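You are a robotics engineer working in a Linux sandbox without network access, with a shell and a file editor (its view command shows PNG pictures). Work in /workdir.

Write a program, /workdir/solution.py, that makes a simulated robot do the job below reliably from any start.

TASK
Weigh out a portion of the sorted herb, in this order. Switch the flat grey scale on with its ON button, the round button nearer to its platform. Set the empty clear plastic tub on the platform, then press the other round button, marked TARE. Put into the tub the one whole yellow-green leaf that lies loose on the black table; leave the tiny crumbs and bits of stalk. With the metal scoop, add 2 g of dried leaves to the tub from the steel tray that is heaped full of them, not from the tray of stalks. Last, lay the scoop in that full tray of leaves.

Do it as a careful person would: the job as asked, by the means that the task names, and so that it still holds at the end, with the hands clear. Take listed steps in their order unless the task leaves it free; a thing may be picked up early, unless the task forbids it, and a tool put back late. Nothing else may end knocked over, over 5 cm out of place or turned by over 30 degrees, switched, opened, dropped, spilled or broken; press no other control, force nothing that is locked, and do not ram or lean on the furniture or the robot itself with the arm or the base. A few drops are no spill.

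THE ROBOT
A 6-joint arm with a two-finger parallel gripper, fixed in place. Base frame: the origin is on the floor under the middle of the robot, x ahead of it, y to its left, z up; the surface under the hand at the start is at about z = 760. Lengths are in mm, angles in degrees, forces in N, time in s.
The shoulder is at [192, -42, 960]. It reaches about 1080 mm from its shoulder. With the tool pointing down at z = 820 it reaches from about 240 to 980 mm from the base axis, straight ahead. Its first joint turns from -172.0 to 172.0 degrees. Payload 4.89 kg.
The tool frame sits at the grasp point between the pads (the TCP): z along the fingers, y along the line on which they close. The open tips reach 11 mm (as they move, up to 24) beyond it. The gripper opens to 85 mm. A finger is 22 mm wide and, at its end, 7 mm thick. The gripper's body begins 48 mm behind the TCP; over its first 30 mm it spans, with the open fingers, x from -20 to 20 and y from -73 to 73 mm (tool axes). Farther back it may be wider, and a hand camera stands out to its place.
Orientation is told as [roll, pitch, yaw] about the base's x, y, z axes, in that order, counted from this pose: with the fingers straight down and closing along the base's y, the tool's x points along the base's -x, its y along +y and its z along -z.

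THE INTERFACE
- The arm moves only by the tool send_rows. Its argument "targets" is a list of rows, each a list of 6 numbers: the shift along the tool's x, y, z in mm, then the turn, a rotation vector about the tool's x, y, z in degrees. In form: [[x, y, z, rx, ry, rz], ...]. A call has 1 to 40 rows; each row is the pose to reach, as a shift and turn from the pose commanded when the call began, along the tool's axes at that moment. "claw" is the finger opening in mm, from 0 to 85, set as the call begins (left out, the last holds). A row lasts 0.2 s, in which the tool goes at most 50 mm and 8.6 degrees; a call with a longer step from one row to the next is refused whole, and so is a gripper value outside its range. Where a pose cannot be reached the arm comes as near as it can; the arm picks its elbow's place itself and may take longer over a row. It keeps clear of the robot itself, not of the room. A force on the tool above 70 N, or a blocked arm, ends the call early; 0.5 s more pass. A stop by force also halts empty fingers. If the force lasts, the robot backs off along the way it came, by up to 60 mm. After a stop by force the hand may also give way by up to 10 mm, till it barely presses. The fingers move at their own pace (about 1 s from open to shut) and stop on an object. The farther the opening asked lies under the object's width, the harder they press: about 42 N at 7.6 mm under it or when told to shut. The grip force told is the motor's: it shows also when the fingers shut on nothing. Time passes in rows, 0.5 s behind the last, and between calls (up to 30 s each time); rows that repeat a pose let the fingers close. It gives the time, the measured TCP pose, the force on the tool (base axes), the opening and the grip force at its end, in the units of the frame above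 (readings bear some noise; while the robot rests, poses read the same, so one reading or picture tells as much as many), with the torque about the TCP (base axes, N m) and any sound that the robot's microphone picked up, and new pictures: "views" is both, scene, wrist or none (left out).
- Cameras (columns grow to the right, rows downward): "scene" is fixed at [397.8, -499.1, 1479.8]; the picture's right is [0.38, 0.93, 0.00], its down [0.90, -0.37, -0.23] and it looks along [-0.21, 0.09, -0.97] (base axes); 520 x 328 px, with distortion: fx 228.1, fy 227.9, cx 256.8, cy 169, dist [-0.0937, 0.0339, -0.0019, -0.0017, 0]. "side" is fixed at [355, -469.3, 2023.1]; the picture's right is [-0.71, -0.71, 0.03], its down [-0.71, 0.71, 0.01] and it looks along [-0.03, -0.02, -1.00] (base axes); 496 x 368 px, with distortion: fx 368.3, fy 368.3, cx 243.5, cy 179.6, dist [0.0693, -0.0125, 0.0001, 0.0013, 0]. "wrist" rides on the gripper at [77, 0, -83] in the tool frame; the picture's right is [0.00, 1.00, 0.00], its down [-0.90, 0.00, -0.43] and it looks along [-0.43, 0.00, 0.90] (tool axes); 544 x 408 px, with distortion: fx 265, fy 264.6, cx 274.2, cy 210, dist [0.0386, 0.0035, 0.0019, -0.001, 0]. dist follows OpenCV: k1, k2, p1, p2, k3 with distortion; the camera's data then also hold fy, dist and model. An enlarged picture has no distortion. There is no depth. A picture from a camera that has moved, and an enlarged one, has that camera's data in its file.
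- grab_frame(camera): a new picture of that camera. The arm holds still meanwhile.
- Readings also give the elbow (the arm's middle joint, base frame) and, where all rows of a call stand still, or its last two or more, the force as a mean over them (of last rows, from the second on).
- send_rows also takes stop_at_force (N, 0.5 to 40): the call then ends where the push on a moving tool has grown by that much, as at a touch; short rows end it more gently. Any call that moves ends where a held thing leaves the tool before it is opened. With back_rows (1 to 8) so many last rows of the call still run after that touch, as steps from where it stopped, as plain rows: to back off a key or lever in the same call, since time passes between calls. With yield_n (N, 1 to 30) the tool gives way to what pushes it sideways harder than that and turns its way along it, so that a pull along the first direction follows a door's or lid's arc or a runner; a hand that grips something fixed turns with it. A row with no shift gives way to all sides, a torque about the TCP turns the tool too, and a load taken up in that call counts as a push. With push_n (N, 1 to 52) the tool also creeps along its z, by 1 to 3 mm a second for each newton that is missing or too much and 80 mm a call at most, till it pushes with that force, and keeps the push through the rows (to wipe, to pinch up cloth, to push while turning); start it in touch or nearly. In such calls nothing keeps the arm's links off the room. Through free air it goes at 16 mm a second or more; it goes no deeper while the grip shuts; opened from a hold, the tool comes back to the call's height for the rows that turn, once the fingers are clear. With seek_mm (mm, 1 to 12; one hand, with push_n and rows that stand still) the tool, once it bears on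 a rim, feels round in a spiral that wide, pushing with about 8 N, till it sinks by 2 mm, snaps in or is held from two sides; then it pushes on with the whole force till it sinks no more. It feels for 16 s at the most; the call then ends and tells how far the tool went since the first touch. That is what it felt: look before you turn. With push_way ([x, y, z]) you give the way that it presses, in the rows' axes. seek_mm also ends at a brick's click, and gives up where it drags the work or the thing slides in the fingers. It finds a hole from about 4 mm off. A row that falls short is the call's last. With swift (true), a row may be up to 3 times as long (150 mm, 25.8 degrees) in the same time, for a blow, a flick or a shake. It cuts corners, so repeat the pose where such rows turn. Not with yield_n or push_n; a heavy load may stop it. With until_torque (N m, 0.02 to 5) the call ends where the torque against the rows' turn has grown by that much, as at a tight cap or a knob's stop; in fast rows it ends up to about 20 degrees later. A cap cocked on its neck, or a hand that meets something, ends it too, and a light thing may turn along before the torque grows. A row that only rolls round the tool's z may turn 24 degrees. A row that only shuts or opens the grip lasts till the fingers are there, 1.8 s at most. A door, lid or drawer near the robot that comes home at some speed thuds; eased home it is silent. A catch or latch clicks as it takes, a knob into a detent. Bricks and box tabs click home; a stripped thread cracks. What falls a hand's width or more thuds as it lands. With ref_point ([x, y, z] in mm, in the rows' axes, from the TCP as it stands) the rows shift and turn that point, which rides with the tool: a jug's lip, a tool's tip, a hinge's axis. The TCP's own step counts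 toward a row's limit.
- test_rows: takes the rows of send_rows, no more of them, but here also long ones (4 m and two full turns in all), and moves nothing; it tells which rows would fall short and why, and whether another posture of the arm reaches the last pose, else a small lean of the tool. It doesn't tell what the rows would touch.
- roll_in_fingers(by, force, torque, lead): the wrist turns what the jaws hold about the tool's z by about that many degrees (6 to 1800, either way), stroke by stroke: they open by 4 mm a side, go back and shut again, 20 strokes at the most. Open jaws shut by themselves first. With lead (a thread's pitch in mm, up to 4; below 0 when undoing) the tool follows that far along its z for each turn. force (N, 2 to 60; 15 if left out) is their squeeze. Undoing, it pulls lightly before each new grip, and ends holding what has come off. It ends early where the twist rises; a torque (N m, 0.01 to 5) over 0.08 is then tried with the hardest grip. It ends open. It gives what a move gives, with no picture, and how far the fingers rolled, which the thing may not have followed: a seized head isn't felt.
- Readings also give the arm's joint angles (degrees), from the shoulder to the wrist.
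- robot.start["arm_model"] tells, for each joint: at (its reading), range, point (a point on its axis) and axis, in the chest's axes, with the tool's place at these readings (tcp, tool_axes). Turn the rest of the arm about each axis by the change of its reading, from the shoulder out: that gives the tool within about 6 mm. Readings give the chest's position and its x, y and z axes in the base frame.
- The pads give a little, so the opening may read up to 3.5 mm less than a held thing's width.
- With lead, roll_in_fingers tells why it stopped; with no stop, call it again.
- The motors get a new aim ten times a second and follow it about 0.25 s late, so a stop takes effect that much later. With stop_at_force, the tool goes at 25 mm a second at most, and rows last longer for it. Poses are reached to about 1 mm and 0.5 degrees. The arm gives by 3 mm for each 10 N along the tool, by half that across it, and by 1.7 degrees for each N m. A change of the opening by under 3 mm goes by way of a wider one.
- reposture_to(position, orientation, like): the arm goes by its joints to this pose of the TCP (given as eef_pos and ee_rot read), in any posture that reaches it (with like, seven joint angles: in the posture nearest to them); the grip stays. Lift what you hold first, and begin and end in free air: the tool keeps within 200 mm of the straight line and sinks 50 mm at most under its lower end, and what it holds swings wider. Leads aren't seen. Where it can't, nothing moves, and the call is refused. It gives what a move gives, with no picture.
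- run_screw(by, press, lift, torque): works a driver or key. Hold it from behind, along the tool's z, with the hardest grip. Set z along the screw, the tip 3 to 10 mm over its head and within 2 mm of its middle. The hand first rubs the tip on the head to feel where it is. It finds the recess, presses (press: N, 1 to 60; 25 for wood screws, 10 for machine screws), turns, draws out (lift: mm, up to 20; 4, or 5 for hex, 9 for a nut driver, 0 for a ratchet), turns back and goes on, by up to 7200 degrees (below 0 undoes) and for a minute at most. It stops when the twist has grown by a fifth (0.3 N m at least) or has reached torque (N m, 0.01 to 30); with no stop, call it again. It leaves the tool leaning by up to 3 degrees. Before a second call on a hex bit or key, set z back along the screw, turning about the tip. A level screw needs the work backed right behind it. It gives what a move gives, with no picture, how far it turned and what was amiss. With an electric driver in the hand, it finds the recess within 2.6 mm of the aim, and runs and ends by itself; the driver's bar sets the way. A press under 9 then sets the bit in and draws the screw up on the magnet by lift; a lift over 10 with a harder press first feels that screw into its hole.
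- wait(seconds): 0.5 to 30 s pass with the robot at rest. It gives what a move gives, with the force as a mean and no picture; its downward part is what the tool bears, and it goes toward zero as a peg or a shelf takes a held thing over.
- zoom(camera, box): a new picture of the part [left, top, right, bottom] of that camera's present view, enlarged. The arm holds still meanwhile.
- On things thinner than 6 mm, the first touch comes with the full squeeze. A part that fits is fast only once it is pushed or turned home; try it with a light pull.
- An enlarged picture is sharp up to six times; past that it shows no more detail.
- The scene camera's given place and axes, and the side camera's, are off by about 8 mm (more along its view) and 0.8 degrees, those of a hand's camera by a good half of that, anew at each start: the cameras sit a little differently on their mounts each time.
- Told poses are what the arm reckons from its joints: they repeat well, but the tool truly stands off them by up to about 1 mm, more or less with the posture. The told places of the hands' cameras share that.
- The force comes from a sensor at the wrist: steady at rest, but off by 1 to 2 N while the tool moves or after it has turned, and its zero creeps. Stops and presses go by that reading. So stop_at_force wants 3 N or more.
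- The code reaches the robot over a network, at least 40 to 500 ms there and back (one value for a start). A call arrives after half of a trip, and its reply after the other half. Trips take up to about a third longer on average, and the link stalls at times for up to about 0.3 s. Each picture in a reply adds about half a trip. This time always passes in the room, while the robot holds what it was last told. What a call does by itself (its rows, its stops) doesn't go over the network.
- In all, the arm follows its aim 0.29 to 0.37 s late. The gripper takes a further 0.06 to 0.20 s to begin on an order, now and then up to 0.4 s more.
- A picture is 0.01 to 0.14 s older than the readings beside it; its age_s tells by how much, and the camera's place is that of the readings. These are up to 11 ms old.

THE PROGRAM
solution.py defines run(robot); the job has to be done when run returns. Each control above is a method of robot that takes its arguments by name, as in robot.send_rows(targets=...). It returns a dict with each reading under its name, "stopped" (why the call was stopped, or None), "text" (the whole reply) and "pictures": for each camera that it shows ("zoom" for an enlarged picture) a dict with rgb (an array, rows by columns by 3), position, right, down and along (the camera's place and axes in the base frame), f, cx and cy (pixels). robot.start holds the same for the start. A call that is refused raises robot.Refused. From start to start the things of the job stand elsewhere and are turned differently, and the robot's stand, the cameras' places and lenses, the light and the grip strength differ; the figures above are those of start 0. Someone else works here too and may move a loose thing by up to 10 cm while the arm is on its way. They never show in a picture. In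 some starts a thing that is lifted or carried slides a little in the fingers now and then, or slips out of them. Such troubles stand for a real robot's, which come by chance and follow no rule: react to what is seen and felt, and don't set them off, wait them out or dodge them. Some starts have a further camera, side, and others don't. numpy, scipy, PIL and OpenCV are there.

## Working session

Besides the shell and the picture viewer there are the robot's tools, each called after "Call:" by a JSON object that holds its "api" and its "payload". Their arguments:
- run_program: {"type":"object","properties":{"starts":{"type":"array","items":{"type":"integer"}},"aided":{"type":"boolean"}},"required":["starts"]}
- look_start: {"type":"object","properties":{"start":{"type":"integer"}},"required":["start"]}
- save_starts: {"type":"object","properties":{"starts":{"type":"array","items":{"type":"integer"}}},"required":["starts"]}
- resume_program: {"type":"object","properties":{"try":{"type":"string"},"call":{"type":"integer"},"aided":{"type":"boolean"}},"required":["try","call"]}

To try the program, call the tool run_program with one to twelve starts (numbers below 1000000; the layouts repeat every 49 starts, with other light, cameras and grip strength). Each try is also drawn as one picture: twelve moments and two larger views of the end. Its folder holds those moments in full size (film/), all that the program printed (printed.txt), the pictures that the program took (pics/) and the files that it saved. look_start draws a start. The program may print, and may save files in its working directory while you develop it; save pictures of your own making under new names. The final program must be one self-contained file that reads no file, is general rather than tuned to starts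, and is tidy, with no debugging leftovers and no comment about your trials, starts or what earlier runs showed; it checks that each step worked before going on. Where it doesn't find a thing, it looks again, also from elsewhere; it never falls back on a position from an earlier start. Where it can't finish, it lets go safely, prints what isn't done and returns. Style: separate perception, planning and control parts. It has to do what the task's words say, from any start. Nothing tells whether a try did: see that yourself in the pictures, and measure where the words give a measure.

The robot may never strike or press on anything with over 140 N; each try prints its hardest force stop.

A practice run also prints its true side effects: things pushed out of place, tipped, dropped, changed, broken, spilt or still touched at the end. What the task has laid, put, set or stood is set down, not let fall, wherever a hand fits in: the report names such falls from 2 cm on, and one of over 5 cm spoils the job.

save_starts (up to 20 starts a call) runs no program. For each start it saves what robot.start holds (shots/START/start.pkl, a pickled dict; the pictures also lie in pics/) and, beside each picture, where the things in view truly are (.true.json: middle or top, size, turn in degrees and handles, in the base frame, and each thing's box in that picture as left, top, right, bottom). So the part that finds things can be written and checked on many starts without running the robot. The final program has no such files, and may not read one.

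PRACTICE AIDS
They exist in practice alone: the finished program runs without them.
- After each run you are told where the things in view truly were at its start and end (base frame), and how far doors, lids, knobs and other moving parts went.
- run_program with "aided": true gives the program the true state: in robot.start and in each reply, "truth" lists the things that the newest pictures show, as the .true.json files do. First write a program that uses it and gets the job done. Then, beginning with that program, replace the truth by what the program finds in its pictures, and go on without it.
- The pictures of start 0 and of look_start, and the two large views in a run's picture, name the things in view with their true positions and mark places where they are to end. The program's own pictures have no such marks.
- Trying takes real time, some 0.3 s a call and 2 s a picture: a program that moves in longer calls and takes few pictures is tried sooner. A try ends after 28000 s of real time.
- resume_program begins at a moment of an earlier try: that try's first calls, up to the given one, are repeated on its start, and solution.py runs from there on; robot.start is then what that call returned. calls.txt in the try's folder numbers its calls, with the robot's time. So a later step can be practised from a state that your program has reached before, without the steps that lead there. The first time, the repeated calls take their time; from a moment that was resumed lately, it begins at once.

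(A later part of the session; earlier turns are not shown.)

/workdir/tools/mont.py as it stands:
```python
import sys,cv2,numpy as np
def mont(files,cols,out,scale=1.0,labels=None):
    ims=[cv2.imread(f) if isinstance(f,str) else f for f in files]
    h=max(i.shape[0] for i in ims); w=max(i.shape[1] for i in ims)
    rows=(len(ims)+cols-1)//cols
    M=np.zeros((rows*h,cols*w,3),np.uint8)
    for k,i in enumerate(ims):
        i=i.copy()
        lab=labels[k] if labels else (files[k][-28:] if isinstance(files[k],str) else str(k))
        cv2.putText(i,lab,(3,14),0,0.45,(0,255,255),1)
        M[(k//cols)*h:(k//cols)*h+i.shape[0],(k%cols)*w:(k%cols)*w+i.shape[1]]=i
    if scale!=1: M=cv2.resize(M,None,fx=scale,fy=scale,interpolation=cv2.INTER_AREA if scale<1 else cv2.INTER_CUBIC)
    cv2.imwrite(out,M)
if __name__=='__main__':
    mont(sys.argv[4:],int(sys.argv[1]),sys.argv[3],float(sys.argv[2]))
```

View /workdir/view/a.png

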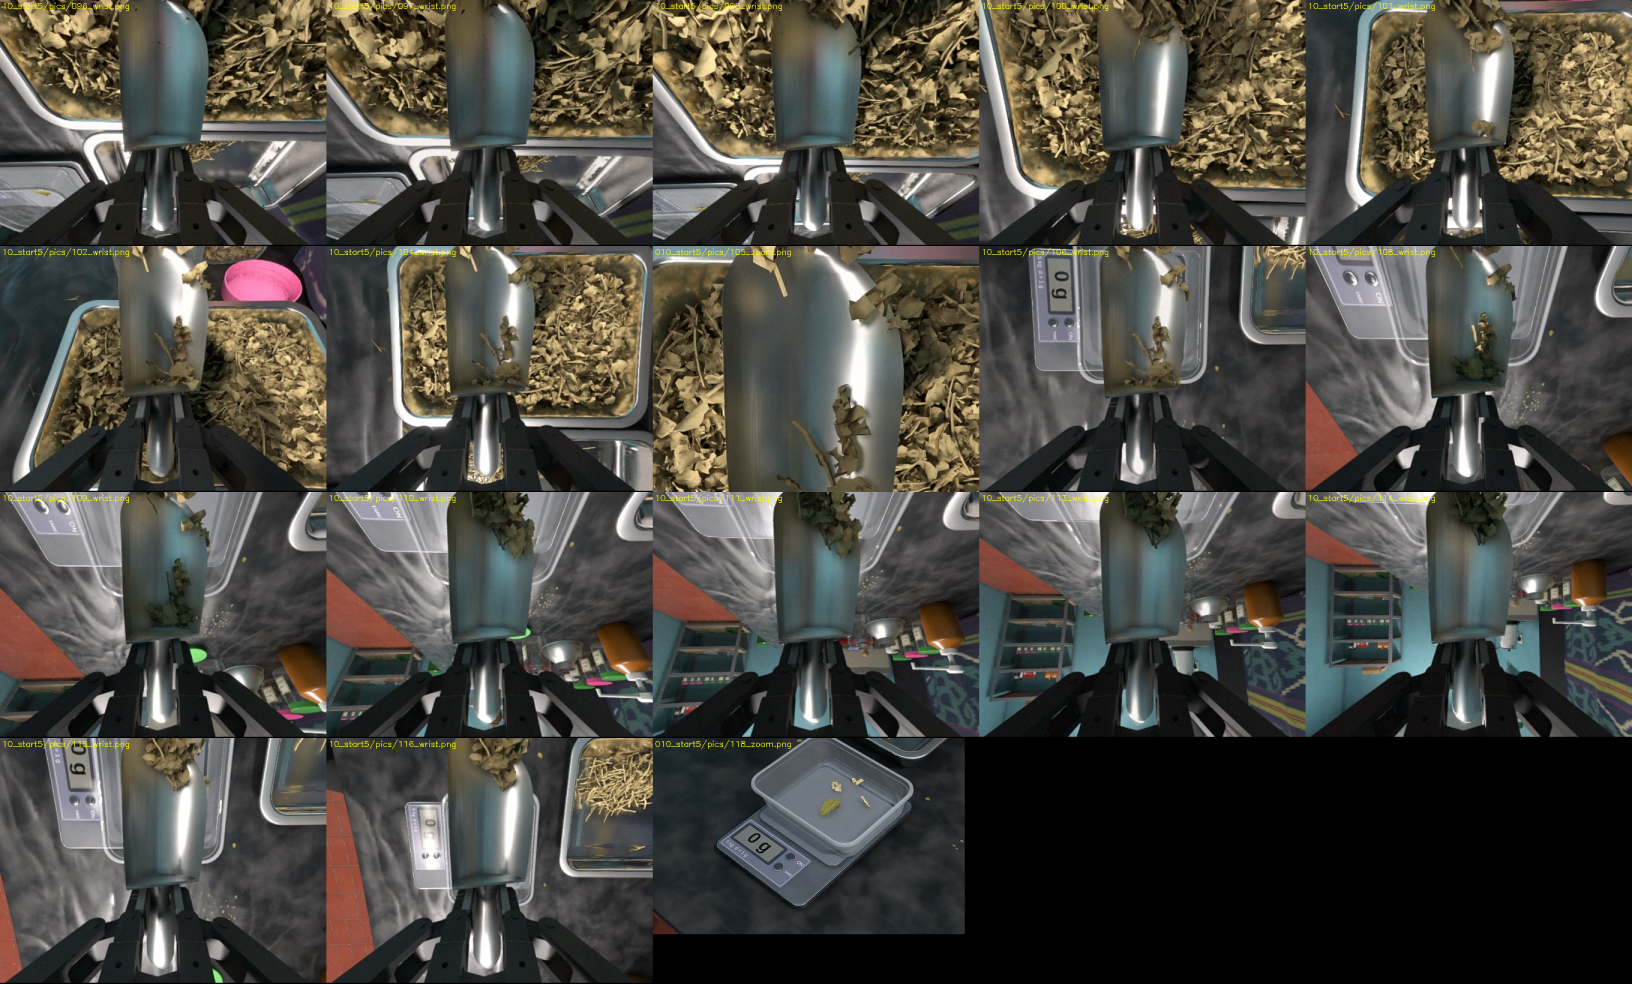

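```bash
cd /workdir; mkdir -p src; cat > src/a_geometry.py <<'E'
"""Weighs out 2 g of dried herb: scale on, tub on it, tare, one leaf, scooped leaves, scoop into the tray.

Lengths are in mm, angles in degrees, forces in N and masses in g, all in the robot's base frame.
"""
from dataclasses import dataclass, field, replace

import cv2
import numpy as np
from scipy.optimize import least_squares
from scipy.spatial.transform import Rotation

# ======================================================================================================
# Geometry
# ======================================================================================================

TABLE_Z = 760.0
UP = np.array([0.0, 0.0, 1.0])
TOOL_DOWN = np.diag([-1.0, 1.0, -1.0])
LENS_IN_TOOL = np.array([77.0, 0.0, -83.0])
LENS_SLANT = 25.5


class StepFailed(Exception):
    """A step of the job could not be brought to its end."""


def turn(axes, degrees):
    return Rotation.from_euler(axes, degrees, degrees=True).as_matrix()


def wrap(angle, period=360.0):
    return (angle + period / 2) % period - period / 2


def toward(heading):
    return np.array([np.cos(np.radians(heading)), np.sin(np.radians(heading)), 0.0])


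def heading_of(vector):
    return float(np.degrees(np.arctan2(vector[1], vector[0])))


def tool_axes(heading, lean=0.0, roll=0.0):
    """Tool pointing down with its camera side toward `heading`; `lean` swings the fingertips that way."""
    return turn("z", heading + 180) @ TOOL_DOWN @ turn("y", lean) @ turn("x", roll)


def pose_of(reply):
    return np.array(reply["eef_pos"], float), turn("xyz", reply["ee_rot"]) @ TOOL_DOWN


@dataclass
class Place:
    """Where an upright thing stands: its origin, its heading and how well it matched its model."""
    x: float
    y: float
    z: float
    yaw: float
    score: float = 0.0

    @property
    def origin(self):
        return np.array([self.x, self.y, self.z])

    def at(self, local):
        return np.asarray(local, float) @ turn("z", self.yaw).T + self.origin

    def local(self, point):
        return (np.asarray(point, float) - self.origin) @ turn("z", self.yaw)

    def distance(self, other):
        return float(np.hypot(self.x - other.x, self.y - other.y))

E
cat > src/d_control.py <<'E'

# ======================================================================================================
# Control
# ======================================================================================================

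class Kinematics:
    """The arm's joints, from the model that the robot tells at the start."""

    def __init__(self, start):
        model = start["arm_model"]
        self.used = [k for k, axis in enumerate(model["axis"]) if np.linalg.norm(axis) > 0.5]
        chest, axes = np.array(start["chest position"]), np.array(start["chest axes"])
        self.points = np.array(model["point"])[self.used] @ axes + chest
        self.axes = np.array(model["axis"])[self.used] @ axes
        self.limits = np.array(model["range"])[self.used]
        self.rest = np.array(model["at"])[self.used]
        self.tcp, self.tool = pose_of(start)

    def forward(self, joints):
        spin, shift, points, axes = np.eye(3), np.zeros(3), [], []
        for point, axis, angle in zip(self.points, self.axes, np.radians(joints - self.rest)):
            points.append(spin @ point + shift)
            axes.append(spin @ axis)
            step = cv2.Rodrigues(axis * angle)[0]
            spin, shift = spin @ step, shift + spin @ (point - step @ point)
        return spin @ self.tcp + shift, spin @ self.tool, np.array(points), np.array(axes)

    def follow(self, joints, poses):
        """Joint angles at the end of a path, and its least room to a joint limit (negative: out of reach)."""
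        room = np.inf
        for position, axes in poses:
            for _ in range(12):
                tcp, tool, pivots, spins = self.forward(joints)
                error = np.r_[position - tcp, 300 * cv2.Rodrigues(axes @ tool.T)[0].ravel()]
                if np.linalg.norm(error) < 0.5:
                    break
                jacobian = np.vstack([np.cross(spins, tcp - pivots).T, 300 * spins.T])
                step = np.linalg.solve(jacobian.T @ jacobian + 25 * np.eye(len(joints)), jacobian.T @ error)
                joints = joints + np.clip(np.degrees(step), -15, 15)
            else:
                room = min(room, -np.linalg.norm(error))
            room = min(room, np.min(joints - self.limits[:, 0]), np.min(self.limits[:, 1] - joints))
        return joints, room


class Dropped(Exception):
    """What the fingers held has left them."""


class Arm:
    """Moves the tool between poses in the base frame and keeps track of the commanded pose."""

    MAX_ROWS = 40

    def __init__(self, robot):
        self.robot = robot
        self.kinematics = Kinematics(robot.start)
        self.reply = robot.start
        self.position, self.axes = pose_of(robot.start)

    @property
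    def joints(self):
        return np.array(self.reply["joint angles"], float)[self.kinematics.used]

    @property
    def width(self):
        return self.reply["width"]

    def _line(self, position, axes, speed, spin, pivot=(0, 0, 0), long_way=False, ease=False):
        """Poses from the present one to the given one; the point `pivot` of the tool goes straight."""
        relative = Rotation.from_matrix(axes @ self.axes.T).as_quat()
        twist = wrap(2 * np.degrees(np.arctan2(relative[2], relative[3])))
        swing = Rotation.from_matrix(turn("z", -twist) @ axes @ self.axes.T).as_rotvec()
        if long_way:
            twist -= np.copysign(360.0, twist)
        begin, end = self.position + self.axes @ pivot, position + axes @ pivot
        angle = np.hypot(twist, np.degrees(np.linalg.norm(swing)))
        way = np.linalg.norm(end - begin) + np.radians(angle) * np.linalg.norm(pivot)
        count = max(1, int(np.ceil(max(way / speed, angle / spin) * (np.pi / 2 if ease else 1))))
        parts = np.arange(1, count + 1) / count
        poses = []
        for part in (1 - np.cos(np.pi * parts)) / 2 if ease else parts:
            now = turn("z", twist * part) @ Rotation.from_rotvec(swing * part).as_matrix() @ self.axes
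            poses.append((begin + (end - begin) * part - now @ pivot, now))
        return poses

    def _best_way(self, position, axes, pivot=(0, 0, 0)):
        """Whether to turn the long way round, and the room that the joints have on the better way."""
        rooms = []
        for long_way in (False, True):
            path = self._line(position, axes, 80, 15, pivot, long_way)
            rooms.append(self.kinematics.follow(self.joints, path)[1])
            if rooms[-1] > 0:
                break
        return int(np.argmax(rooms)) == 1, max(rooms)

    def room(self, position, axes):
        """How far the joints stay from their limits on the way to a pose; negative if it is out of reach."""
        return self._best_way(np.asarray(position, float), axes)[1]

    def send(self, poses, views=None, **options):
        """Runs through the poses; returns whether it got to the last one."""
        for first in range(0, len(poses), self.MAX_ROWS):
            batch = poses[first:first + self.MAX_ROWS]
            rows = [np.r_[self.axes.T @ (position - self.position),
                          Rotation.from_matrix(self.axes.T @ axes).as_rotvec(degrees=True)].tolist()
                    for position, axes in batch]
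            if views and first + self.MAX_ROWS >= len(poses):
                options["views"] = views
            self.reply = self.robot.send_rows(targets=rows, **options)
            if self.reply["stopped"]:
                self._after_stop([(self.position, self.axes)] + batch)
                return False
            self.position, self.axes = batch[-1]
        self._mend_drift()
        return True

    def _after_stop(self, path):
        why = self.reply["stopped"]
        self.position, self.axes = pose_of(self.reply)
        if "left the tool" in why:
            raise Dropped()
        if "row's line" in why:
            nearest = []
            for (begin, _), (end, axes) in zip(path, path[1:]):
                step = end - begin
                point = begin + step * np.clip((self.position - begin) @ step / max(step @ step, 1e-9), 0, 1)
                nearest.append((np.linalg.norm(point - self.position), point, axes))
            _, self.position, self.axes = min(nearest, key=lambda entry: entry[0])

    def _mend_drift(self):
        position, axes = pose_of(self.reply)
        astray = np.linalg.norm(position - self.position) > 2 or np.trace(axes.T @ self.axes) < 2.9997
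        if astray and np.linalg.norm(self.reply["wrist_force"][:2]) < 4 and abs(self.reply["wrist_force"][2]) < 4:
            self.position, self.axes = position, axes

    def move(self, position, axes=None, speed=45.0, spin=8.0, pivot=(0, 0, 0), ease=False, **options):
        """Goes to a pose at `speed` mm and `spin` degrees a row; returns whether it got there."""
        position, axes = np.asarray(position, float), self.axes if axes is None else axes
        long_way, _ = self._best_way(position, axes, pivot)
        return self.send(self._line(position, axes, speed, spin, pivot, long_way, ease), **options)

    def shift(self, offset, **options):
        return self.move(self.position + offset, **options)

    def touch(self, offset, force, speed=2.0):
        """Moves slowly by at most `offset`; returns whether the tool met something."""
        return not self.shift(offset, speed=speed, stop_at_force=force)

    def grip(self, opening):
        self.send([(self.position, self.axes)] * 2, claw=opening)
        return self.width

    def pause(self, seconds):
        self.reply = self.robot.wait(seconds=seconds)

    def heard(self, sound):
        return any(line.startswith("heard") and sound in line for line in self.reply["text"].splitlines())

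E
cat > dev/aid.py <<'E'

import pickle, time
class Spy:
    def __init__(s,robot):
        s.r=robot; s.start=robot.start; s.Refused=robot.Refused; s.T={}; s.note(robot.start); s.n=0
    def note(s,r):
        for t in r.get('truth') or []: s.T[t['name']+('_top' if 'top' in t else '')]=t
        return r
    def __getattr__(s,k):
        def f(**kw):
            s.n+=1; r=s.note(getattr(s.r,k)(**kw))
            if r.get('stopped'): print('   stop:',r['stopped'][:90],r['eef_pos'],r['wrist_force'])
            return r
        return f
def brief(a,t=''):
    r=a.reply; print(t,r['time_s'],r['eef_pos'],r['ee_rot'],'F',r['wrist_force'],'w',r['width'],r['gripper_force'],r.get('heard',''))
def lookpose(at,heading,dist,lean=25.5):
    R=tool_axes(heading,lean); return np.array(at)-R@np.array([-.43,0,.903])*dist-R@LENS_IN_TOOL,R
E
cat > dev/e9.py <<'E'
def run(robot):
    robot=Spy(robot); a=Arm(robot); T=robot.T
    top=np.array(T['scale platform_top']['top']); ty=T['scale platform_top']['yaw']+90
    S=Place(*top[:2],760,ty)
    a.move([*a.position[:2],1050])
    def press(b):
        a.move(b+[0,0,110],tool_axes(ty+90),claw=0); a.move(b+[0,0,30]); a.touch([0,0,-15],6); brief(a,'press'); a.shift([0,0,110])
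    press(S.at([-98,-15,19]))
    tub=np.array(T['weighing tub']['centre']); yaw=T['weighing tub']['yaw']
    n=yaw if abs(wrap(yaw-ty-180))<90 else yaw+180
    g=tub+toward(n)*68; g[2]=805
    R=tool_axes(n-90,0,ROLL); print(R[:,2],toward(n))
    a.move(g+[0,0,120],R,claw=36); a.move(g-R[:,2]*40); a.move(g,speed=10); a.grip(0); brief(a,'grip'); robot.grab_frame(camera='wrist'); print(T['weighing tub'])
    a.shift([0,0,80],speed=15,views='wrist'); brief(a,'lift'); print(T['weighing tub'])
    Rz=turn('z',wrap(ty+180-n)); g2=top+toward(ty+180)*68; g2[2]=805+21
    a.move(g2+[0,0,59],Rz@R,speed=30); a.move(g2+[0,0,10],speed=15); a.touch([0,0,-16],3); brief(a,'down'); robot.grab_frame(camera='wrist'); print(T['weighing tub'])
    a.grip(30); a.shift(-a.axes[:,2]*60,speed=15,views='wrist'); print(T['weighing tub']); a.shift([0,0,50])
    press(S.at([-119,-15,19]))
    sc=T['tea scoop']; c=np.array(sc['centre']); c[2]=760; dr=wrap(sc['yaw']+180); L=12
    R=tool_axes(dr,L); h=c-toward(dr)*44+[0,0,27.5]
    print('room',a.room(h+[0,0,130],R))
    a.move(h+[0,0,130],R,claw=36); a.move(h+[0,0,30],views='wrist'); a.move(h,speed=10,stop_at_force=5); a.grip(24)
    a.shift(toward(dr)*10,speed=2,views='wrist'); print(T['tea scoop']); a.grip(0); a.shift([0,0,130],speed=15,views='wrist'); brief(a,'lift'); print(T['tea scoop'])
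    a.move(S.at([150,250,170]),tool_axes(ty+90,L),speed=30,spin=6,ease=True,views='wrist');brief(a,'carry'); print(T['tea scoop'])
ROLL=-13
E
cat src/a_geometry.py src/d_control.py dev/aid.py dev/e9.py > solution.py; python3 -c "
exec(open('solution.py').read())
print(tool_axes(0-90,0,-13)[:,2])"
```

```text
[-2.24951054e-01  4.99491680e-17 -9.74370065e-01]
```

Call:
{"api": "run_program", "payload": {"starts": [4,2,7], "aided": true}}

```text
start 4: the program ran to its end; ended at 73 s after 31 calls; force stops 0; side effects: scoop is still touched; picture: runs/011_start4/film.png
truly, at the start (base frame, mm): scale power button middle [584.0, -265.0, 777.0], slid to -0.0 (shut 0.0, open 2.0); weighing tub middle [503.0, -633.0, 782.0], turned -84.0 degrees; scale platform top [681.0, -250.0, 781.0], turned -90.0 degrees; scale tare button middle [562.0, -265.0, 777.0], slid to -0.0 (shut 0.0, open 2.0); stemmed leaf middle [598.0, -19.0, 763.0], turned 137.0 degrees; tea scoop middle [587.0, 220.0, 777.0], turned 122.0 degrees; herb tray middle [941.0, 44.0, 782.0], turned -90.0 degrees; herb tray top [941.0, 44.0, 763.0], turned -90.0 degrees
truly, at the end (base frame, mm): weighing tub middle [684.0, -250.0, 803.0], turned 0.0 degrees; scale platform top [681.0, -250.0, 781.0], turned -90.0 degrees; stemmed leaf middle [598.0, -19.0, 763.0], turned 137.0 degrees; tea scoop middle [834.0, 34.0, 919.0], turned -92.0 degrees; herb tray middle [941.0, 44.0, 782.0], turned -90.0 degrees; herb tray top [941.0, 44.0, 763.0], turned -90.0 degrees; stalk end middle [739.0, 42.0, 761.0], turned -55.0 degrees; stalk tray middle [966.0, -185.0, 782.0], turned -90.0 degrees; leaf jar middle [888.0, 291.0, 886.0], turned -78.0 degrees; kitchen scale middle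 [650.0, -250.0, 770.0], turned -90.0 degrees; screw lid middle [1069.0, 226.0, 772.0], turned -60.0 degrees; brown tea jar middle [1038.0, 388.0, 886.0], turned -82.0 degrees
truly, parts that move: scale power button slides from 0 (shut) to 2 (open) mm: -0 at the start, -0 to 1.3 on the way, -0 at the end; scale tare button slides from 0 (shut) to 2 (open) mm: -0 at the start, -0 to 1.3 on the way, -0 at the end
   stop: stopped in row 8: the force on the tool changed by as much as was asked; the commanded pos [583.0, -264.5, 801.0] [0.2, 0.1, 1.2]
press 8.1 [583.0, -264.5, 801.0] [0.0, -0.2, -89.9] F [0.2, 0.1, 1.2] w 0.0 30.4 click
[ 0.02351379 -0.22371875 -0.97437006] [-0.10452846  0.9945219   0.        ]
grip 17.8 [495.3, -564.9, 804.7] [13.0, 0.0, -173.8] F [-1.1, 0.0, -1.3] w 7.2 39.9 
{'name': 'weighing tub', 'centre': [503.0, -636.0, 782.0], 'size': [148.0, 188.0, 44.0], 'yaw': -84.0, 'tilt': 0, 'foot_top_z': [760.0, 804.0]}
lift 20.4 [495.6, -565.0, 884.4] [12.9, 0.0, -173.8] F [-1.1, 0.1, -2.2] w 7.2 40.1 
{'name': 'weighing tub', 'centre': [504.0, -636.0, 861.0], 'size': [148.0, 188.0, 44.0], 'yaw': -84.0, 'tilt': 0, 'foot_top_z': [839.0, 884.0]}
   stop: stopped in row 8: the force on the tool changed by as much as was asked; the commanded pos [613.1, -250.3, 825.9] [0.1, 0.0, 0.8]
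down 28.0 [613.1, -250.3, 825.9] [13.2, 0.0, -90.0] F [0.1, 0.0, 0.8] w 7.2 40.8 
{'name': 'weighing tub', 'centre': [684.0, -250.0, 803.0], 'size': [148.0, 188.0, 44.0], 'yaw': 0.0, 'tilt': 0, 'foot_top_z': [781.0, 825.0]}
{'name': 'weighing tub', 'centre': [684.0, -250.0, 803.0], 'size': [148.0, 188.0, 44.0], 'yaw': 0.0, 'tilt': 0, 'foot_top_z': [781.0, 825.0]}
   stop: stopped in row 7: the force on the tool changed by as much as was asked; the commanded pos [562.1, -264.9, 801.0] [-0.1, 0.0, 1.7]
press 38.8 [562.1, -264.9, 801.0] [0.2, 0.0, -90.0] F [-0.1, 0.0, 1.7] w 0.0 31.3 click
room 51.810851760383144
{'name': 'tea scoop', 'centre': [587.0, 220.0, 777.0], 'size': [169.0, 59.0, 35.0], 'yaw': 122.0, 'tilt': 0, 'foot_top_z': [760.0, 795.0], 'handles': [[561.0, 263.0, 780.0]]}
lift 59.2 [568.7, 248.9, 917.7] [-0.2, 11.9, 122.1] F [0.4, 0.0, -1.8] w 18.9 40.4 
{'name': 'tea scoop', 'centre': [585.0, 219.0, 907.0], 'size': [169.0, 59.0, 35.0], 'yaw': 121.0, 'tilt': 3, 'foot_top_z': [887.0, 927.0], 'handles': [[560.0, 263.0, 909.0]]}
carry 72.4 [830.8, 0.2, 929.5] [-0.1, 11.8, -90.1] F [-5.3, -0.2, -10.2] w 18.4 40.6 
{'name': 'tea scoop', 'centre': [834.0, 34.0, 919.0], 'size': [169.0, 59.0, 35.0], 'yaw': -92.0, 'tilt': 3, 'foot_top_z': [899.0, 938.0], 'handles': [[831.0, -16.0, 921.0]]}

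start 2: the program ran to its end; ended at 69 s after 31 calls; force stops 0; side effects: scoop is still touched; picture: runs/011_start2/film.png
truly, at the start (base frame, mm): scale power button middle [226.0, -600.0, 777.0], slid to -0.0 (shut 0.0, open 2.0); weighing tub middle [93.0, -698.0, 782.0], turned 41.0 degrees; scale platform top [305.0, -658.0, 781.0], turned -135.0 degrees; scale tare button middle [210.0, -584.0, 777.0], slid to -0.0 (shut 0.0, open 2.0); stemmed leaf middle [331.0, -368.0, 763.0], turned -155.0 degrees; tea scoop middle [445.0, -425.0, 777.0], turned 33.0 degrees; herb tray middle [697.0, -634.0, 782.0], turned -135.0 degrees; herb tray top [697.0, -634.0, 763.0], turned -135.0 degrees; kitchen scale middle [283.0, -636.0, 770.0], turned -135.0 degrees; stalk end middle [425.0, -639.0, 761.0], turned 15.0 degrees; stalk tray middle [552.0, -814.0, 782.0], turned -135.0 degrees
truly, at the end (base frame, mm): weighing tub middle [307.0, -661.0, 803.0], turned -45.0 degrees; scale platform top [305.0, -658.0, 781.0], turned -135.0 degrees; stemmed leaf middle [331.0, -368.0, 763.0], turned -155.0 degrees; tea scoop middle [614.0, -566.0, 920.0], turned -136.0 degrees; herb tray middle [697.0, -634.0, 782.0], turned -135.0 degrees; herb tray top [697.0, -634.0, 763.0], turned -135.0 degrees; stalk end middle [552.0, -493.0, 761.0], turned -100.0 degrees; stalk tray middle [552.0, -814.0, 782.0], turned -135.0 degrees; leaf jar middle [834.0, -422.0, 886.0], turned -123.0 degrees; kitchen scale middle [283.0, -636.0, 770.0], turned -135.0 degrees; screw lid middle [916.0, -596.0, 772.0], turned -105.0 degrees; brown tea jar middle [1008.0, -459.0, 886.0], turned -127.0 degrees; screw lid middle [1008.0, -459.0, 1003.0], turned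 -127.0 degrees
truly, parts that move: scale power button slides from 0 (shut) to 2 (open) mm: -0 at the start, -0 to 1.4 on the way, -0 at the end; scale tare button slides from 0 (shut) to 2 (open) mm: -0 at the start, -0 to 1.3 on the way, -0 at the end
   stop: stopped in row 8: the force on the tool changed by as much as was asked; the commanded pos [225.2, -599.2, 800.8] [-0.5, 0.4, 1.5]
press 8.9 [225.2, -599.2, 800.8] [-0.1, 0.1, -135.0] F [-0.5, 0.4, 1.5] w 0.0 23.7 click
[ 0.16977272  0.14758117 -0.97437006] [-0.75470958 -0.65605903  0.        ]
grip 18.7 [41.9, -742.4, 805.2] [13.0, 0.0, -49.3] F [0.8, 1.8, 0.5] w 7.2 33.7 
{'name': 'weighing tub', 'centre': [95.0, -696.0, 782.0], 'size': [148.0, 188.0, 44.0], 'yaw': 41.0, 'tilt': 0, 'foot_top_z': [760.0, 804.0]}
lift 21.1 [41.7, -742.6, 884.7] [12.9, 0.0, -49.3] F [1.1, 1.8, 0.2] w 7.2 33.2 
{'name': 'weighing tub', 'centre': [95.0, -696.0, 861.0], 'size': [148.0, 188.0, 44.0], 'yaw': 41.0, 'tilt': 0, 'foot_top_z': [839.0, 884.0]}
   stop: stopped in row 8: the force on the tool changed by as much as was asked; the commanded pos [256.8, -609.9, 825.8] [-0.3, 1.9, 0.2]
down 28.5 [256.8, -609.9, 825.8] [13.2, 0.1, -134.9] F [-0.3, 1.9, 0.2] w 7.2 33.5 
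{'name': 'weighing tub', 'centre': [307.0, -661.0, 803.0], 'size': [148.0, 188.0, 44.0], 'yaw': -45.0, 'tilt': 0, 'foot_top_z': [781.0, 825.0]}
{'name': 'weighing tub', 'centre': [307.0, -661.0, 803.0], 'size': [148.0, 188.0, 44.0], 'yaw': -45.0, 'tilt': 0, 'foot_top_z': [781.0, 825.0]}
   stop: stopped in row 8: the force on the tool changed by as much as was asked; the commanded pos [210.5, -584.6, 801.0] [-0.1, -0.7, 1.0]
press 38.9 [210.5, -584.6, 801.0] [0.1, -0.2, -134.9] F [-0.1, -0.7, 1.0] w 0.0 24.2 click
room 62.44135169077441
{'name': 'tea scoop', 'centre': [445.0, -425.0, 777.0], 'size': [169.0, 59.0, 35.0], 'yaw': 33.0, 'tilt': 0, 'foot_top_z': [760.0, 795.0], 'handles': [[488.0, -399.0, 780.0]]}
lift 57.6 [473.9, -406.4, 916.8] [-0.1, 12.0, 32.8] F [-0.1, 1.5, -1.9] w 18.8 34.1 
{'name': 'tea scoop', 'centre': [444.0, -424.0, 907.0], 'size': [169.0, 59.0, 35.0], 'yaw': 32.0, 'tilt': 1, 'foot_top_z': [889.0, 925.0], 'handles': [[488.0, -398.0, 909.0]]}
carry 68.5 [588.3, -587.5, 929.8] [0.1, 11.8, -134.8] F [-4.2, 0.4, -3.9] w 18.4 33.8 
{'name': 'tea scoop', 'centre': [614.0, -566.0, 920.0], 'size': [169.0, 59.0, 35.0], 'yaw': -136.0, 'tilt': 1, 'foot_top_z': [902.0, 938.0], 'handles': [[577.0, -600.0, 923.0]]}

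start 7: the program ran to its end; ended at 70 s after 31 calls; force stops 0; side effects: scoop is still touched; picture: runs/011_start7/film.png
truly, at the start (base frame, mm): scale power button middle [584.0, -265.0, 777.0], slid to -0.0 (shut 0.0, open 2.0); weighing tub middle [524.0, -568.0, 782.0], turned -118.0 degrees; scale platform top [681.0, -250.0, 781.0], turned -90.0 degrees; scale tare button middle [562.0, -265.0, 777.0], slid to -0.0 (shut 0.0, open 2.0); stemmed leaf middle [573.0, -134.0, 763.0], turned -165.0 degrees; tea scoop middle [617.0, 23.0, 777.0], turned 150.0 degrees; herb tray middle [941.0, 44.0, 782.0], turned -90.0 degrees; herb tray top [941.0, 44.0, 763.0], turned -90.0 degrees; kitchen scale middle [650.0, -250.0, 770.0], turned -90.0 degrees
truly, at the end (base frame, mm): weighing tub middle [684.0, -250.0, 803.0], turned 180.0 degrees; scale platform top [681.0, -250.0, 781.0], turned -90.0 degrees; stemmed leaf middle [573.0, -134.0, 763.0], turned -165.0 degrees; tea scoop middle [834.0, 33.0, 920.0], turned -92.0 degrees; herb tray middle [941.0, 44.0, 782.0], turned -90.0 degrees; herb tray top [941.0, 44.0, 763.0], turned -90.0 degrees; leaf crumb middle [752.0, -10.0, 761.0], turned 70.0 degrees; stalk end middle [739.0, 42.0, 761.0], turned -55.0 degrees; leaf crumb middle [772.0, -90.0, 761.0], turned -40.0 degrees; leaf crumb middle [758.0, 120.0, 761.0], turned 10.0 degrees; stalk tray middle [966.0, -185.0, 782.0], turned -90.0 degrees; leaf jar middle [888.0, 291.0, 886.0], turned -78.0 degrees; kitchen scale middle [650.0, -250.0, 770.0], turned -90.0 degrees; screw lid middle [1069.0, 226.0, 772.0], turned -60.0 degrees; brown tea jar middle [1038.0, 388.0, 886.0], turned -82.0 degrees; screw lid middle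 [1038.0, 388.0, 1003.0], turned -82.0 degrees
truly, parts that move: scale power button slides from 0 (shut) to 2 (open) mm: -0 at the start, -0 to 1.3 on the way, -0 at the end; scale tare button slides from 0 (shut) to 2 (open) mm: -0 at the start, -0 to 1.3 on the way, -0 at the end
   stop: stopped in row 8: the force on the tool changed by as much as was asked; the commanded pos [582.7, -265.1, 800.9] [0.1, 0.0, 1.5]
press 7.6 [582.7, -265.1, 800.9] [0.1, -0.3, -89.8] F [0.1, 0.0, 1.5] w 0.0 12.5 click
[ 0.10560812  0.19861999 -0.97437006] [-0.46947156 -0.88294759  0.        ]
grip 16.4 [491.8, -628.5, 804.9] [13.1, 0.2, -27.9] F [2.9, 1.0, -0.5] w 7.2 21.4 
{'name': 'weighing tub', 'centre': [525.0, -566.0, 782.0], 'size': [148.0, 188.0, 44.0], 'yaw': -118.0, 'tilt': 0, 'foot_top_z': [760.0, 804.0]}
lift 18.6 [492.1, -628.4, 885.3] [13.0, 0.2, -27.9] F [2.6, 1.4, -1.5] w 7.2 22.0 
{'name': 'weighing tub', 'centre': [525.0, -566.0, 862.0], 'size': [148.0, 188.0, 44.0], 'yaw': -118.0, 'tilt': 0, 'foot_top_z': [840.0, 884.0]}
   stop: stopped in row 7: the force on the tool changed by as much as was asked; the commanded pos [613.2, -250.2, 826.3] [-0.4, 0.0, 0.8]
down 25.9 [613.2, -250.2, 826.3] [13.1, 0.0, -90.0] F [-0.4, 0.0, 0.8] w 7.2 21.8 
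{'name': 'weighing tub', 'centre': [684.0, -250.0, 803.0], 'size': [148.0, 188.0, 44.0], 'yaw': 180.0, 'tilt': 0, 'foot_top_z': [781.0, 825.0]}
{'name': 'weighing tub', 'centre': [684.0, -250.0, 803.0], 'size': [148.0, 188.0, 44.0], 'yaw': 180.0, 'tilt': 0, 'foot_top_z': [781.0, 825.0]}
   stop: stopped in row 8: the force on the tool changed by as much as was asked; the commanded pos [562.0, -265.2, 800.9] [0.1, 0.4, 1.5]
press 35.4 [562.0, -265.2, 800.9] [0.1, -0.2, -90.0] F [0.1, 0.4, 1.5] w 0.0 11.9 click
room 16.717662915796495
{'name': 'tea scoop', 'centre': [617.0, 22.0, 777.0], 'size': [169.0, 59.0, 35.0], 'yaw': 150.0, 'tilt': 2, 'foot_top_z': [758.0, 796.0], 'handles': [[573.0, 49.0, 779.0]]}
lift 55.1 [587.5, 39.6, 917.1] [0.0, 12.0, 150.0] F [0.3, 0.2, -2.1] w 18.4 22.0 
{'name': 'tea scoop', 'centre': [615.0, 20.0, 907.0], 'size': [169.0, 59.0, 35.0], 'yaw': 149.0, 'tilt': 4, 'foot_top_z': [887.0, 927.0], 'handles': [[573.0, 48.0, 909.0]]}
carry 69.4 [830.9, 0.2, 929.5] [0.3, 11.9, -89.9] F [-6.7, -5.3, 2.6] w 18.4 21.6 
{'name': 'tea scoop', 'centre': [833.0, 33.0, 920.0], 'size': [169.0, 59.0, 35.0], 'yaw': -92.0, 'tilt': 3, 'foot_top_z': [900.0, 939.0], 'handles': [[831.0, -17.0, 922.0]]}
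```

```bash
cd /workdir; cat >> dev/aid.py <<'E'
def boxat(robot,a,pt,half):
    p=a.reply['pictures']['wrist']; d=np.array(pt)-p['position']; z=d@p['along']
    u=p['cx']+p['f']*(d@p['right'])/z; v=p['cy']+p['f']*(d@p['down'])/z; h=half*p['f']/z
    b=[max(0,u-h*4/3),max(0,v-h),min(544,u+h*4/3),min(408,v+h)]
    return robot.zoom(camera='wrist',box=[int(x) for x in b])
E
cat > dev/e10.py <<'E'
def run(robot):
    robot=Spy(robot); a=Arm(robot); T=robot.T; L=12
    a.pause(1); brief(a)
    top=np.array(T['scale platform_top']['top']); ty=T['scale platform_top']['yaw']+90
    S=Place(*top[:2],760,ty); Y=Place(*T['herb tray']['centre'][:2],760,ty)
    G=turn('x',-12)@tool_axes(0,L); tip=G.T@np.array([116.5,0,-21])
    def go(t,pitch,roll=0,hd=90,**kw):
        R=turn('z',ty+hd)@turn('y',pitch)@turn('x',roll)@G
        a.move(t-R@tip,R,pivot=tip,**kw); s=T['tea scoop']
        print(S.local(t).round(),pitch,roll,a.reply['wrist_force'],a.width,s['centre'],s['tilt'])
    def peek():
        go(S.at([70,0,200]),5,speed=15,spin=5,views='wrist'); boxat(robot,a,S.at([-40,0,22]),75)
    for x,roll in ((-60,45),(-10,-45),(-85,60)):
        go(Y.at([x,-40,120]),35,speed=30,spin=6)
        go(Y.at([x,-40,40]),35,speed=20)
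        go(Y.at([x,-25,9]),35,speed=5,stop_at_force=8)
        go(Y.at([x,55,9]),28,speed=8,views='wrist')
        go(Y.at([x,65,50]),0,speed=6,spin=3)
        go(Y.at([x,65,150]),-40,speed=15,spin=4)
        go(Y.at([x,65,140]),-10,speed=15,spin=4,views='wrist')
        go(S.at([0,10,140]),-10,speed=25,ease=True,views='wrist')
        for pt,rl in ((25,roll),(35,roll),(45,roll),(55,roll),(65,roll)):
            go(S.at([0,10,80]),pt,rl,speed=15,spin=4,views='wrist')
        peek()
E
cat src/a_geometry.py src/d_control.py dev/aid.py dev/e10.py > solution.py
```

```text
(no output)
```

Call:
{"api": "resume_program", "payload": {"try": "runs/011_start4", "call": 31, "aided": true}}

```text
start 4: the program ran to its end; ended at 245 s after 55 calls; force stops 0; side effects: spilled 3 ml or g; scoop is still touched; something was spilt; picture: runs/012_start4/film.png
truly, at the start (base frame, mm): scale power button middle [584.0, -265.0, 777.0], slid to -0.0 (shut 0.0, open 2.0); weighing tub middle [503.0, -633.0, 782.0], turned -84.0 degrees; scale platform top [681.0, -250.0, 781.0], turned -90.0 degrees; scale tare button middle [562.0, -265.0, 777.0], slid to -0.0 (shut 0.0, open 2.0); stemmed leaf middle [598.0, -19.0, 763.0], turned 137.0 degrees; tea scoop middle [587.0, 220.0, 777.0], turned 122.0 degrees; herb tray middle [941.0, 44.0, 782.0], turned -90.0 degrees; herb tray top [941.0, 44.0, 763.0], turned -90.0 degrees
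truly, at the end (base frame, mm): scale power button middle [584.0, -265.0, 777.0], slid to -0.0 (shut 0.0, open 2.0); weighing tub middle [684.0, -250.0, 803.0], turned 0.0 degrees; scale platform top [681.0, -250.0, 781.0], turned -90.0 degrees; scale tare button middle [562.0, -265.0, 777.0], slid to -0.0 (shut 0.0, open 2.0); stemmed leaf middle [598.0, -19.0, 763.0], turned 137.0 degrees; tea scoop middle [756.0, -332.0, 977.0], turned -92.0 degrees; herb tray middle [941.0, 44.0, 782.0], turned -90.0 degrees; herb tray top [941.0, 44.0, 763.0], turned -90.0 degrees; kitchen scale middle [650.0, -250.0, 770.0], turned -90.0 degrees; small screw lid middle [760.0, -590.0, 767.0], turned -90.0 degrees; syrup pump middle [1003.0, -580.0, 924.0], slid to -0.0 (shut 0.0, open 13.0); stalk tray middle [966.0, -185.0, 782.0], turned -90.0 degrees; open packing jar middle [825.0, -665.0, 812.0], turned -75.0 degrees; syrup bottle middle [1020.0, -580.0, 826.0], turned -90.0 degrees; ikat cloth middle [1153.0, -290.0, 1099.0], its own corners [[1158.0, 308.0, 770.0], [1153.0, -916.0, 768.0], [1156.0, -930.0, 1422.0], [1156.0, 423.0, 1422.0]], 3% lying open
truly, parts that move: scale power button slides from 0 (shut) to 2 (open) mm: -0 at the start, -0 to 1.3 on the way, -0 at the end; scale tare button slides from 0 (shut) to 2 (open) mm: -0 at the start, -0 to 1.3 on the way, -0 at the end; syrup pump slides from 0 (shut) to 13 (open) mm: -0 at the start, -0 to -0 on the way, -0 at the end
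0 [-0.4, -0.8, -3.1] 18.4 [885.0, 26.0, 897.0] 14
[  0.  10. 140.] -10 0 [-0.3, -1.2, -3.4] 18.4 [686.0, -323.0, 897.0] 13
[ 0. 10. 80.] 25 45 [-1.4, -0.4, -1.6] 18.4 [692.0, -313.0, 879.0] 42
[ 0. 10. 80.] 35 45 [-0.7, 0.5, -1.4] 18.4 [692.0, -305.0, 891.0] 48
[ 0. 10. 80.] 45 45 [-1.2, -0.4, -3.3] 18.9 [622.0, -214.0, 896.0] 51
[ 0. 10. 80.] 55 45 [-1.1, 0.0, -3.3] 18.9 [622.0, -214.0, 895.0] 52
[ 0. 10. 80.] 65 45 [-1.1, 0.3, -3.5] 18.4 [622.0, -214.0, 896.0] 53
[ 70.   0. 200.] 5 0 [-0.3, -0.5, -2.7] 18.9 [756.0, -331.0, 977.0] 10
[250. 254. 120.] 35 0 [0.0, -0.6, -0.9] 18.9 [935.0, -56.0, 935.0] 35
[250. 254.  40.] 35 0 [-0.4, -0.4, -1.0] 18.9 [935.0, -56.0, 855.0] 35
[250. 269.   9.] 35 0 [0.2, -0.8, 0.5] 18.9 [934.0, -41.0, 825.0] 35
[250. 349.   9.] 28 0 [0.3, -1.4, -1.1] 18.9 [936.0, 31.0, 817.0] 29
[250. 359.  50.] 0 0 [-0.5, -0.9, -2.9] 18.9 [937.0, 26.0, 820.0] 9
[250. 359. 150.] -40 0 [-0.2, -1.7, -4.8] 18.9 [937.0, 38.0, 865.0] 41
[250. 359. 140.] -10 0 [-0.1, -1.1, -4.0] 18.9 [936.0, 26.0, 896.0] 14
[  0.  10. 140.] -10 0 [0.0, -0.7, -3.8] 18.9 [687.0, -323.0, 897.0] 14
[ 0. 10. 80.] 25 -45 [-0.6, -0.6, -3.8] 18.4 [606.0, -209.0, 895.0] 23
[ 0. 10. 80.] 35 -45 [1.4, -1.1, -1.2] 18.9 [677.0, -302.0, 896.0] 61
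[ 0. 10. 80.] 45 -45 [1.3, -1.2, -1.2] 18.9 [677.0, -291.0, 906.0] 65
[ 0. 10. 80.] 55 -45 [2.1, -0.8, -0.2] 18.9 [676.0, -279.0, 914.0] 70
[ 0. 10. 80.] 65 -45 [2.1, -0.7, 0.2] 18.9 [676.0, -265.0, 920.0] 75
[ 70.   0. 200.] 5 0 [0.0, -0.4, -3.0] 18.4 [756.0, -333.0, 978.0] 10
[175. 254. 120.] 35 0 [0.7, -0.9, -1.4] 18.4 [862.0, -59.0, 937.0] 35
[175. 254.  40.] 35 0 [0.4, -0.8, -1.1] 18.4 [862.0, -59.0, 857.0] 35
[175. 269.   9.] 35 0 [0.2, -0.1, -0.5] 18.4 [862.0, -43.0, 826.0] 35
[175. 349.   9.] 28 0 [0.2, -0.7, -1.1] 18.4 [862.0, 30.0, 819.0] 28
[175. 359.  50.] 0 0 [-0.5, -0.3, -2.5] 18.4 [862.0, 26.0, 822.0] 9
[175. 359. 150.] -40 0 [-0.2, -1.2, -4.7] 18.4 [862.0, 38.0, 867.0] 41
[175. 359. 140.] -10 0 [-0.1, -0.3, -4.0] 18.4 [862.0, 25.0, 898.0] 14
[  0.  10. 140.] -10 0 [-0.3, -0.5, -3.6] 18.4 [686.0, -324.0, 896.0] 14
[ 0. 10. 80.] 25 60 [-0.4, 0.8, -1.8] 18.4 [693.0, -314.0, 875.0] 55
[ 0. 10. 80.] 35 60 [-0.8, 0.5, -1.2] 18.4 [693.0, -308.0, 888.0] 59
[ 0. 10. 80.] 45 60 [-1.3, 0.8, -0.7] 18.4 [693.0, -298.0, 899.0] 63
[ 0. 10. 80.] 55 60 [-0.7, 0.2, -0.7] 18.4 [693.0, -288.0, 908.0] 68
[ 0. 10. 80.] 65 60 [-0.8, 0.7, -0.3] 18.4 [693.0, -275.0, 915.0] 74
[ 70.   0. 200.] 5 0 [-0.7, -0.4, -3.1] 18.9 [756.0, -333.0, 977.0] 10
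```

```bash
cd /workdir; head -16 runs/012_start4/printed.txt | cut -c1-200; tail -56 runs/012_start4/calls.txt | awk '{printf "%s:%s ",$1,$2}'; python3 tools/mont.py 5 0.6 view/a.png $(ls runs/012_start4/pics/*.png | tail -30)
```

```text
 74.4 [830.9, 0.2, 930.2] [-0.1, 11.8, -90.1] F [-4.9, -0.4, -10.2] w 18.4 40.4 
[200. 254. 120.] 35 0 [-4.5, 0.2, -8.8] 18.4 [886.0, -57.0, 937.0] 35
[200. 254.  40.] 35 0 [-4.8, 0.0, -8.3] 18.4 [886.0, -57.0, 857.0] 35
[200. 269.   9.] 35 0 [0.1, -0.6, 0.2] 18.4 [886.0, -42.0, 826.0] 35
[200. 349.   9.] 28 0 [-1.6, -0.1, -2.7] 18.4 [818.0, 36.0, 824.0] 33
[200. 359.  50.] 0 0 [-0.7, -0.7, -3.0] 18.4 [886.0, 27.0, 821.0] 9
[200. 359. 150.] -40 0 [-0.3, -1.5, -4.8] 18.4 [886.0, 39.0, 865.0] 41
[200. 359. 140.] -10 0 [-0.4, -0.8, -3.1] 18.4 [885.0, 26.0, 897.0] 14
[  0.  10. 140.] -10 0 [-0.3, -1.2, -3.4] 18.4 [686.0, -323.0, 897.0] 13
[ 0. 10. 80.] 25 45 [-1.4, -0.4, -1.6] 18.4 [692.0, -313.0, 879.0] 42
[ 0. 10. 80.] 35 45 [-0.7, 0.5, -1.4] 18.4 [692.0, -305.0, 891.0] 48
[ 0. 10. 80.] 45 45 [-1.2, -0.4, -3.3] 18.9 [622.0, -214.0, 896.0] 51
[ 0. 10. 80.] 55 45 [-1.1, 0.0, -3.3] 18.9 [622.0, -214.0, 895.0] 52
[ 0. 10. 80.] 65 45 [-1.1, 0.3, -3.5] 18.4 [622.0, -214.0, 896.0] 53
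[ 70.   0. 200.] 5 0 [-0.3, -0.5, -2.7] 18.9 [756.0, -331.0, 977.0] 10
[250. 254. 120.] 35 0 [0.0, -0.6, -0.9] 18.9 [935.0, -56.0, 935.0] 35
31:72.4 32:74.4 33:76.8 34:78.8 35:81.2 36:87.5 37:88.7 38:89.9 39:99.0 40:101.4 41:105.0 42:107.5 43:113.9 44:118.0 45:119.8 46:127.3 47:128.5 48:129.6 49:131.0 50:132.2 51:133.5 52:134.7 53:142.0 54:142.5 55:146.2 56:148.2 57:150.7 58:154.0 59:158.6 60:162.2 61:164.8 62:171.3 63:178.5 64:179.6 65:180.8 66:188.5 67:190.2 68:192.0 69:193.7 70:198.9 71:199.3 72:202.9 73:204.7 74:207.1 75:210.5 76:215.0 77:218.7 78:221.2 79:227.4 80:232.3 81:234.1 82:235.8 83:237.6 84:239.3 85:244.7 86:245.1 
```

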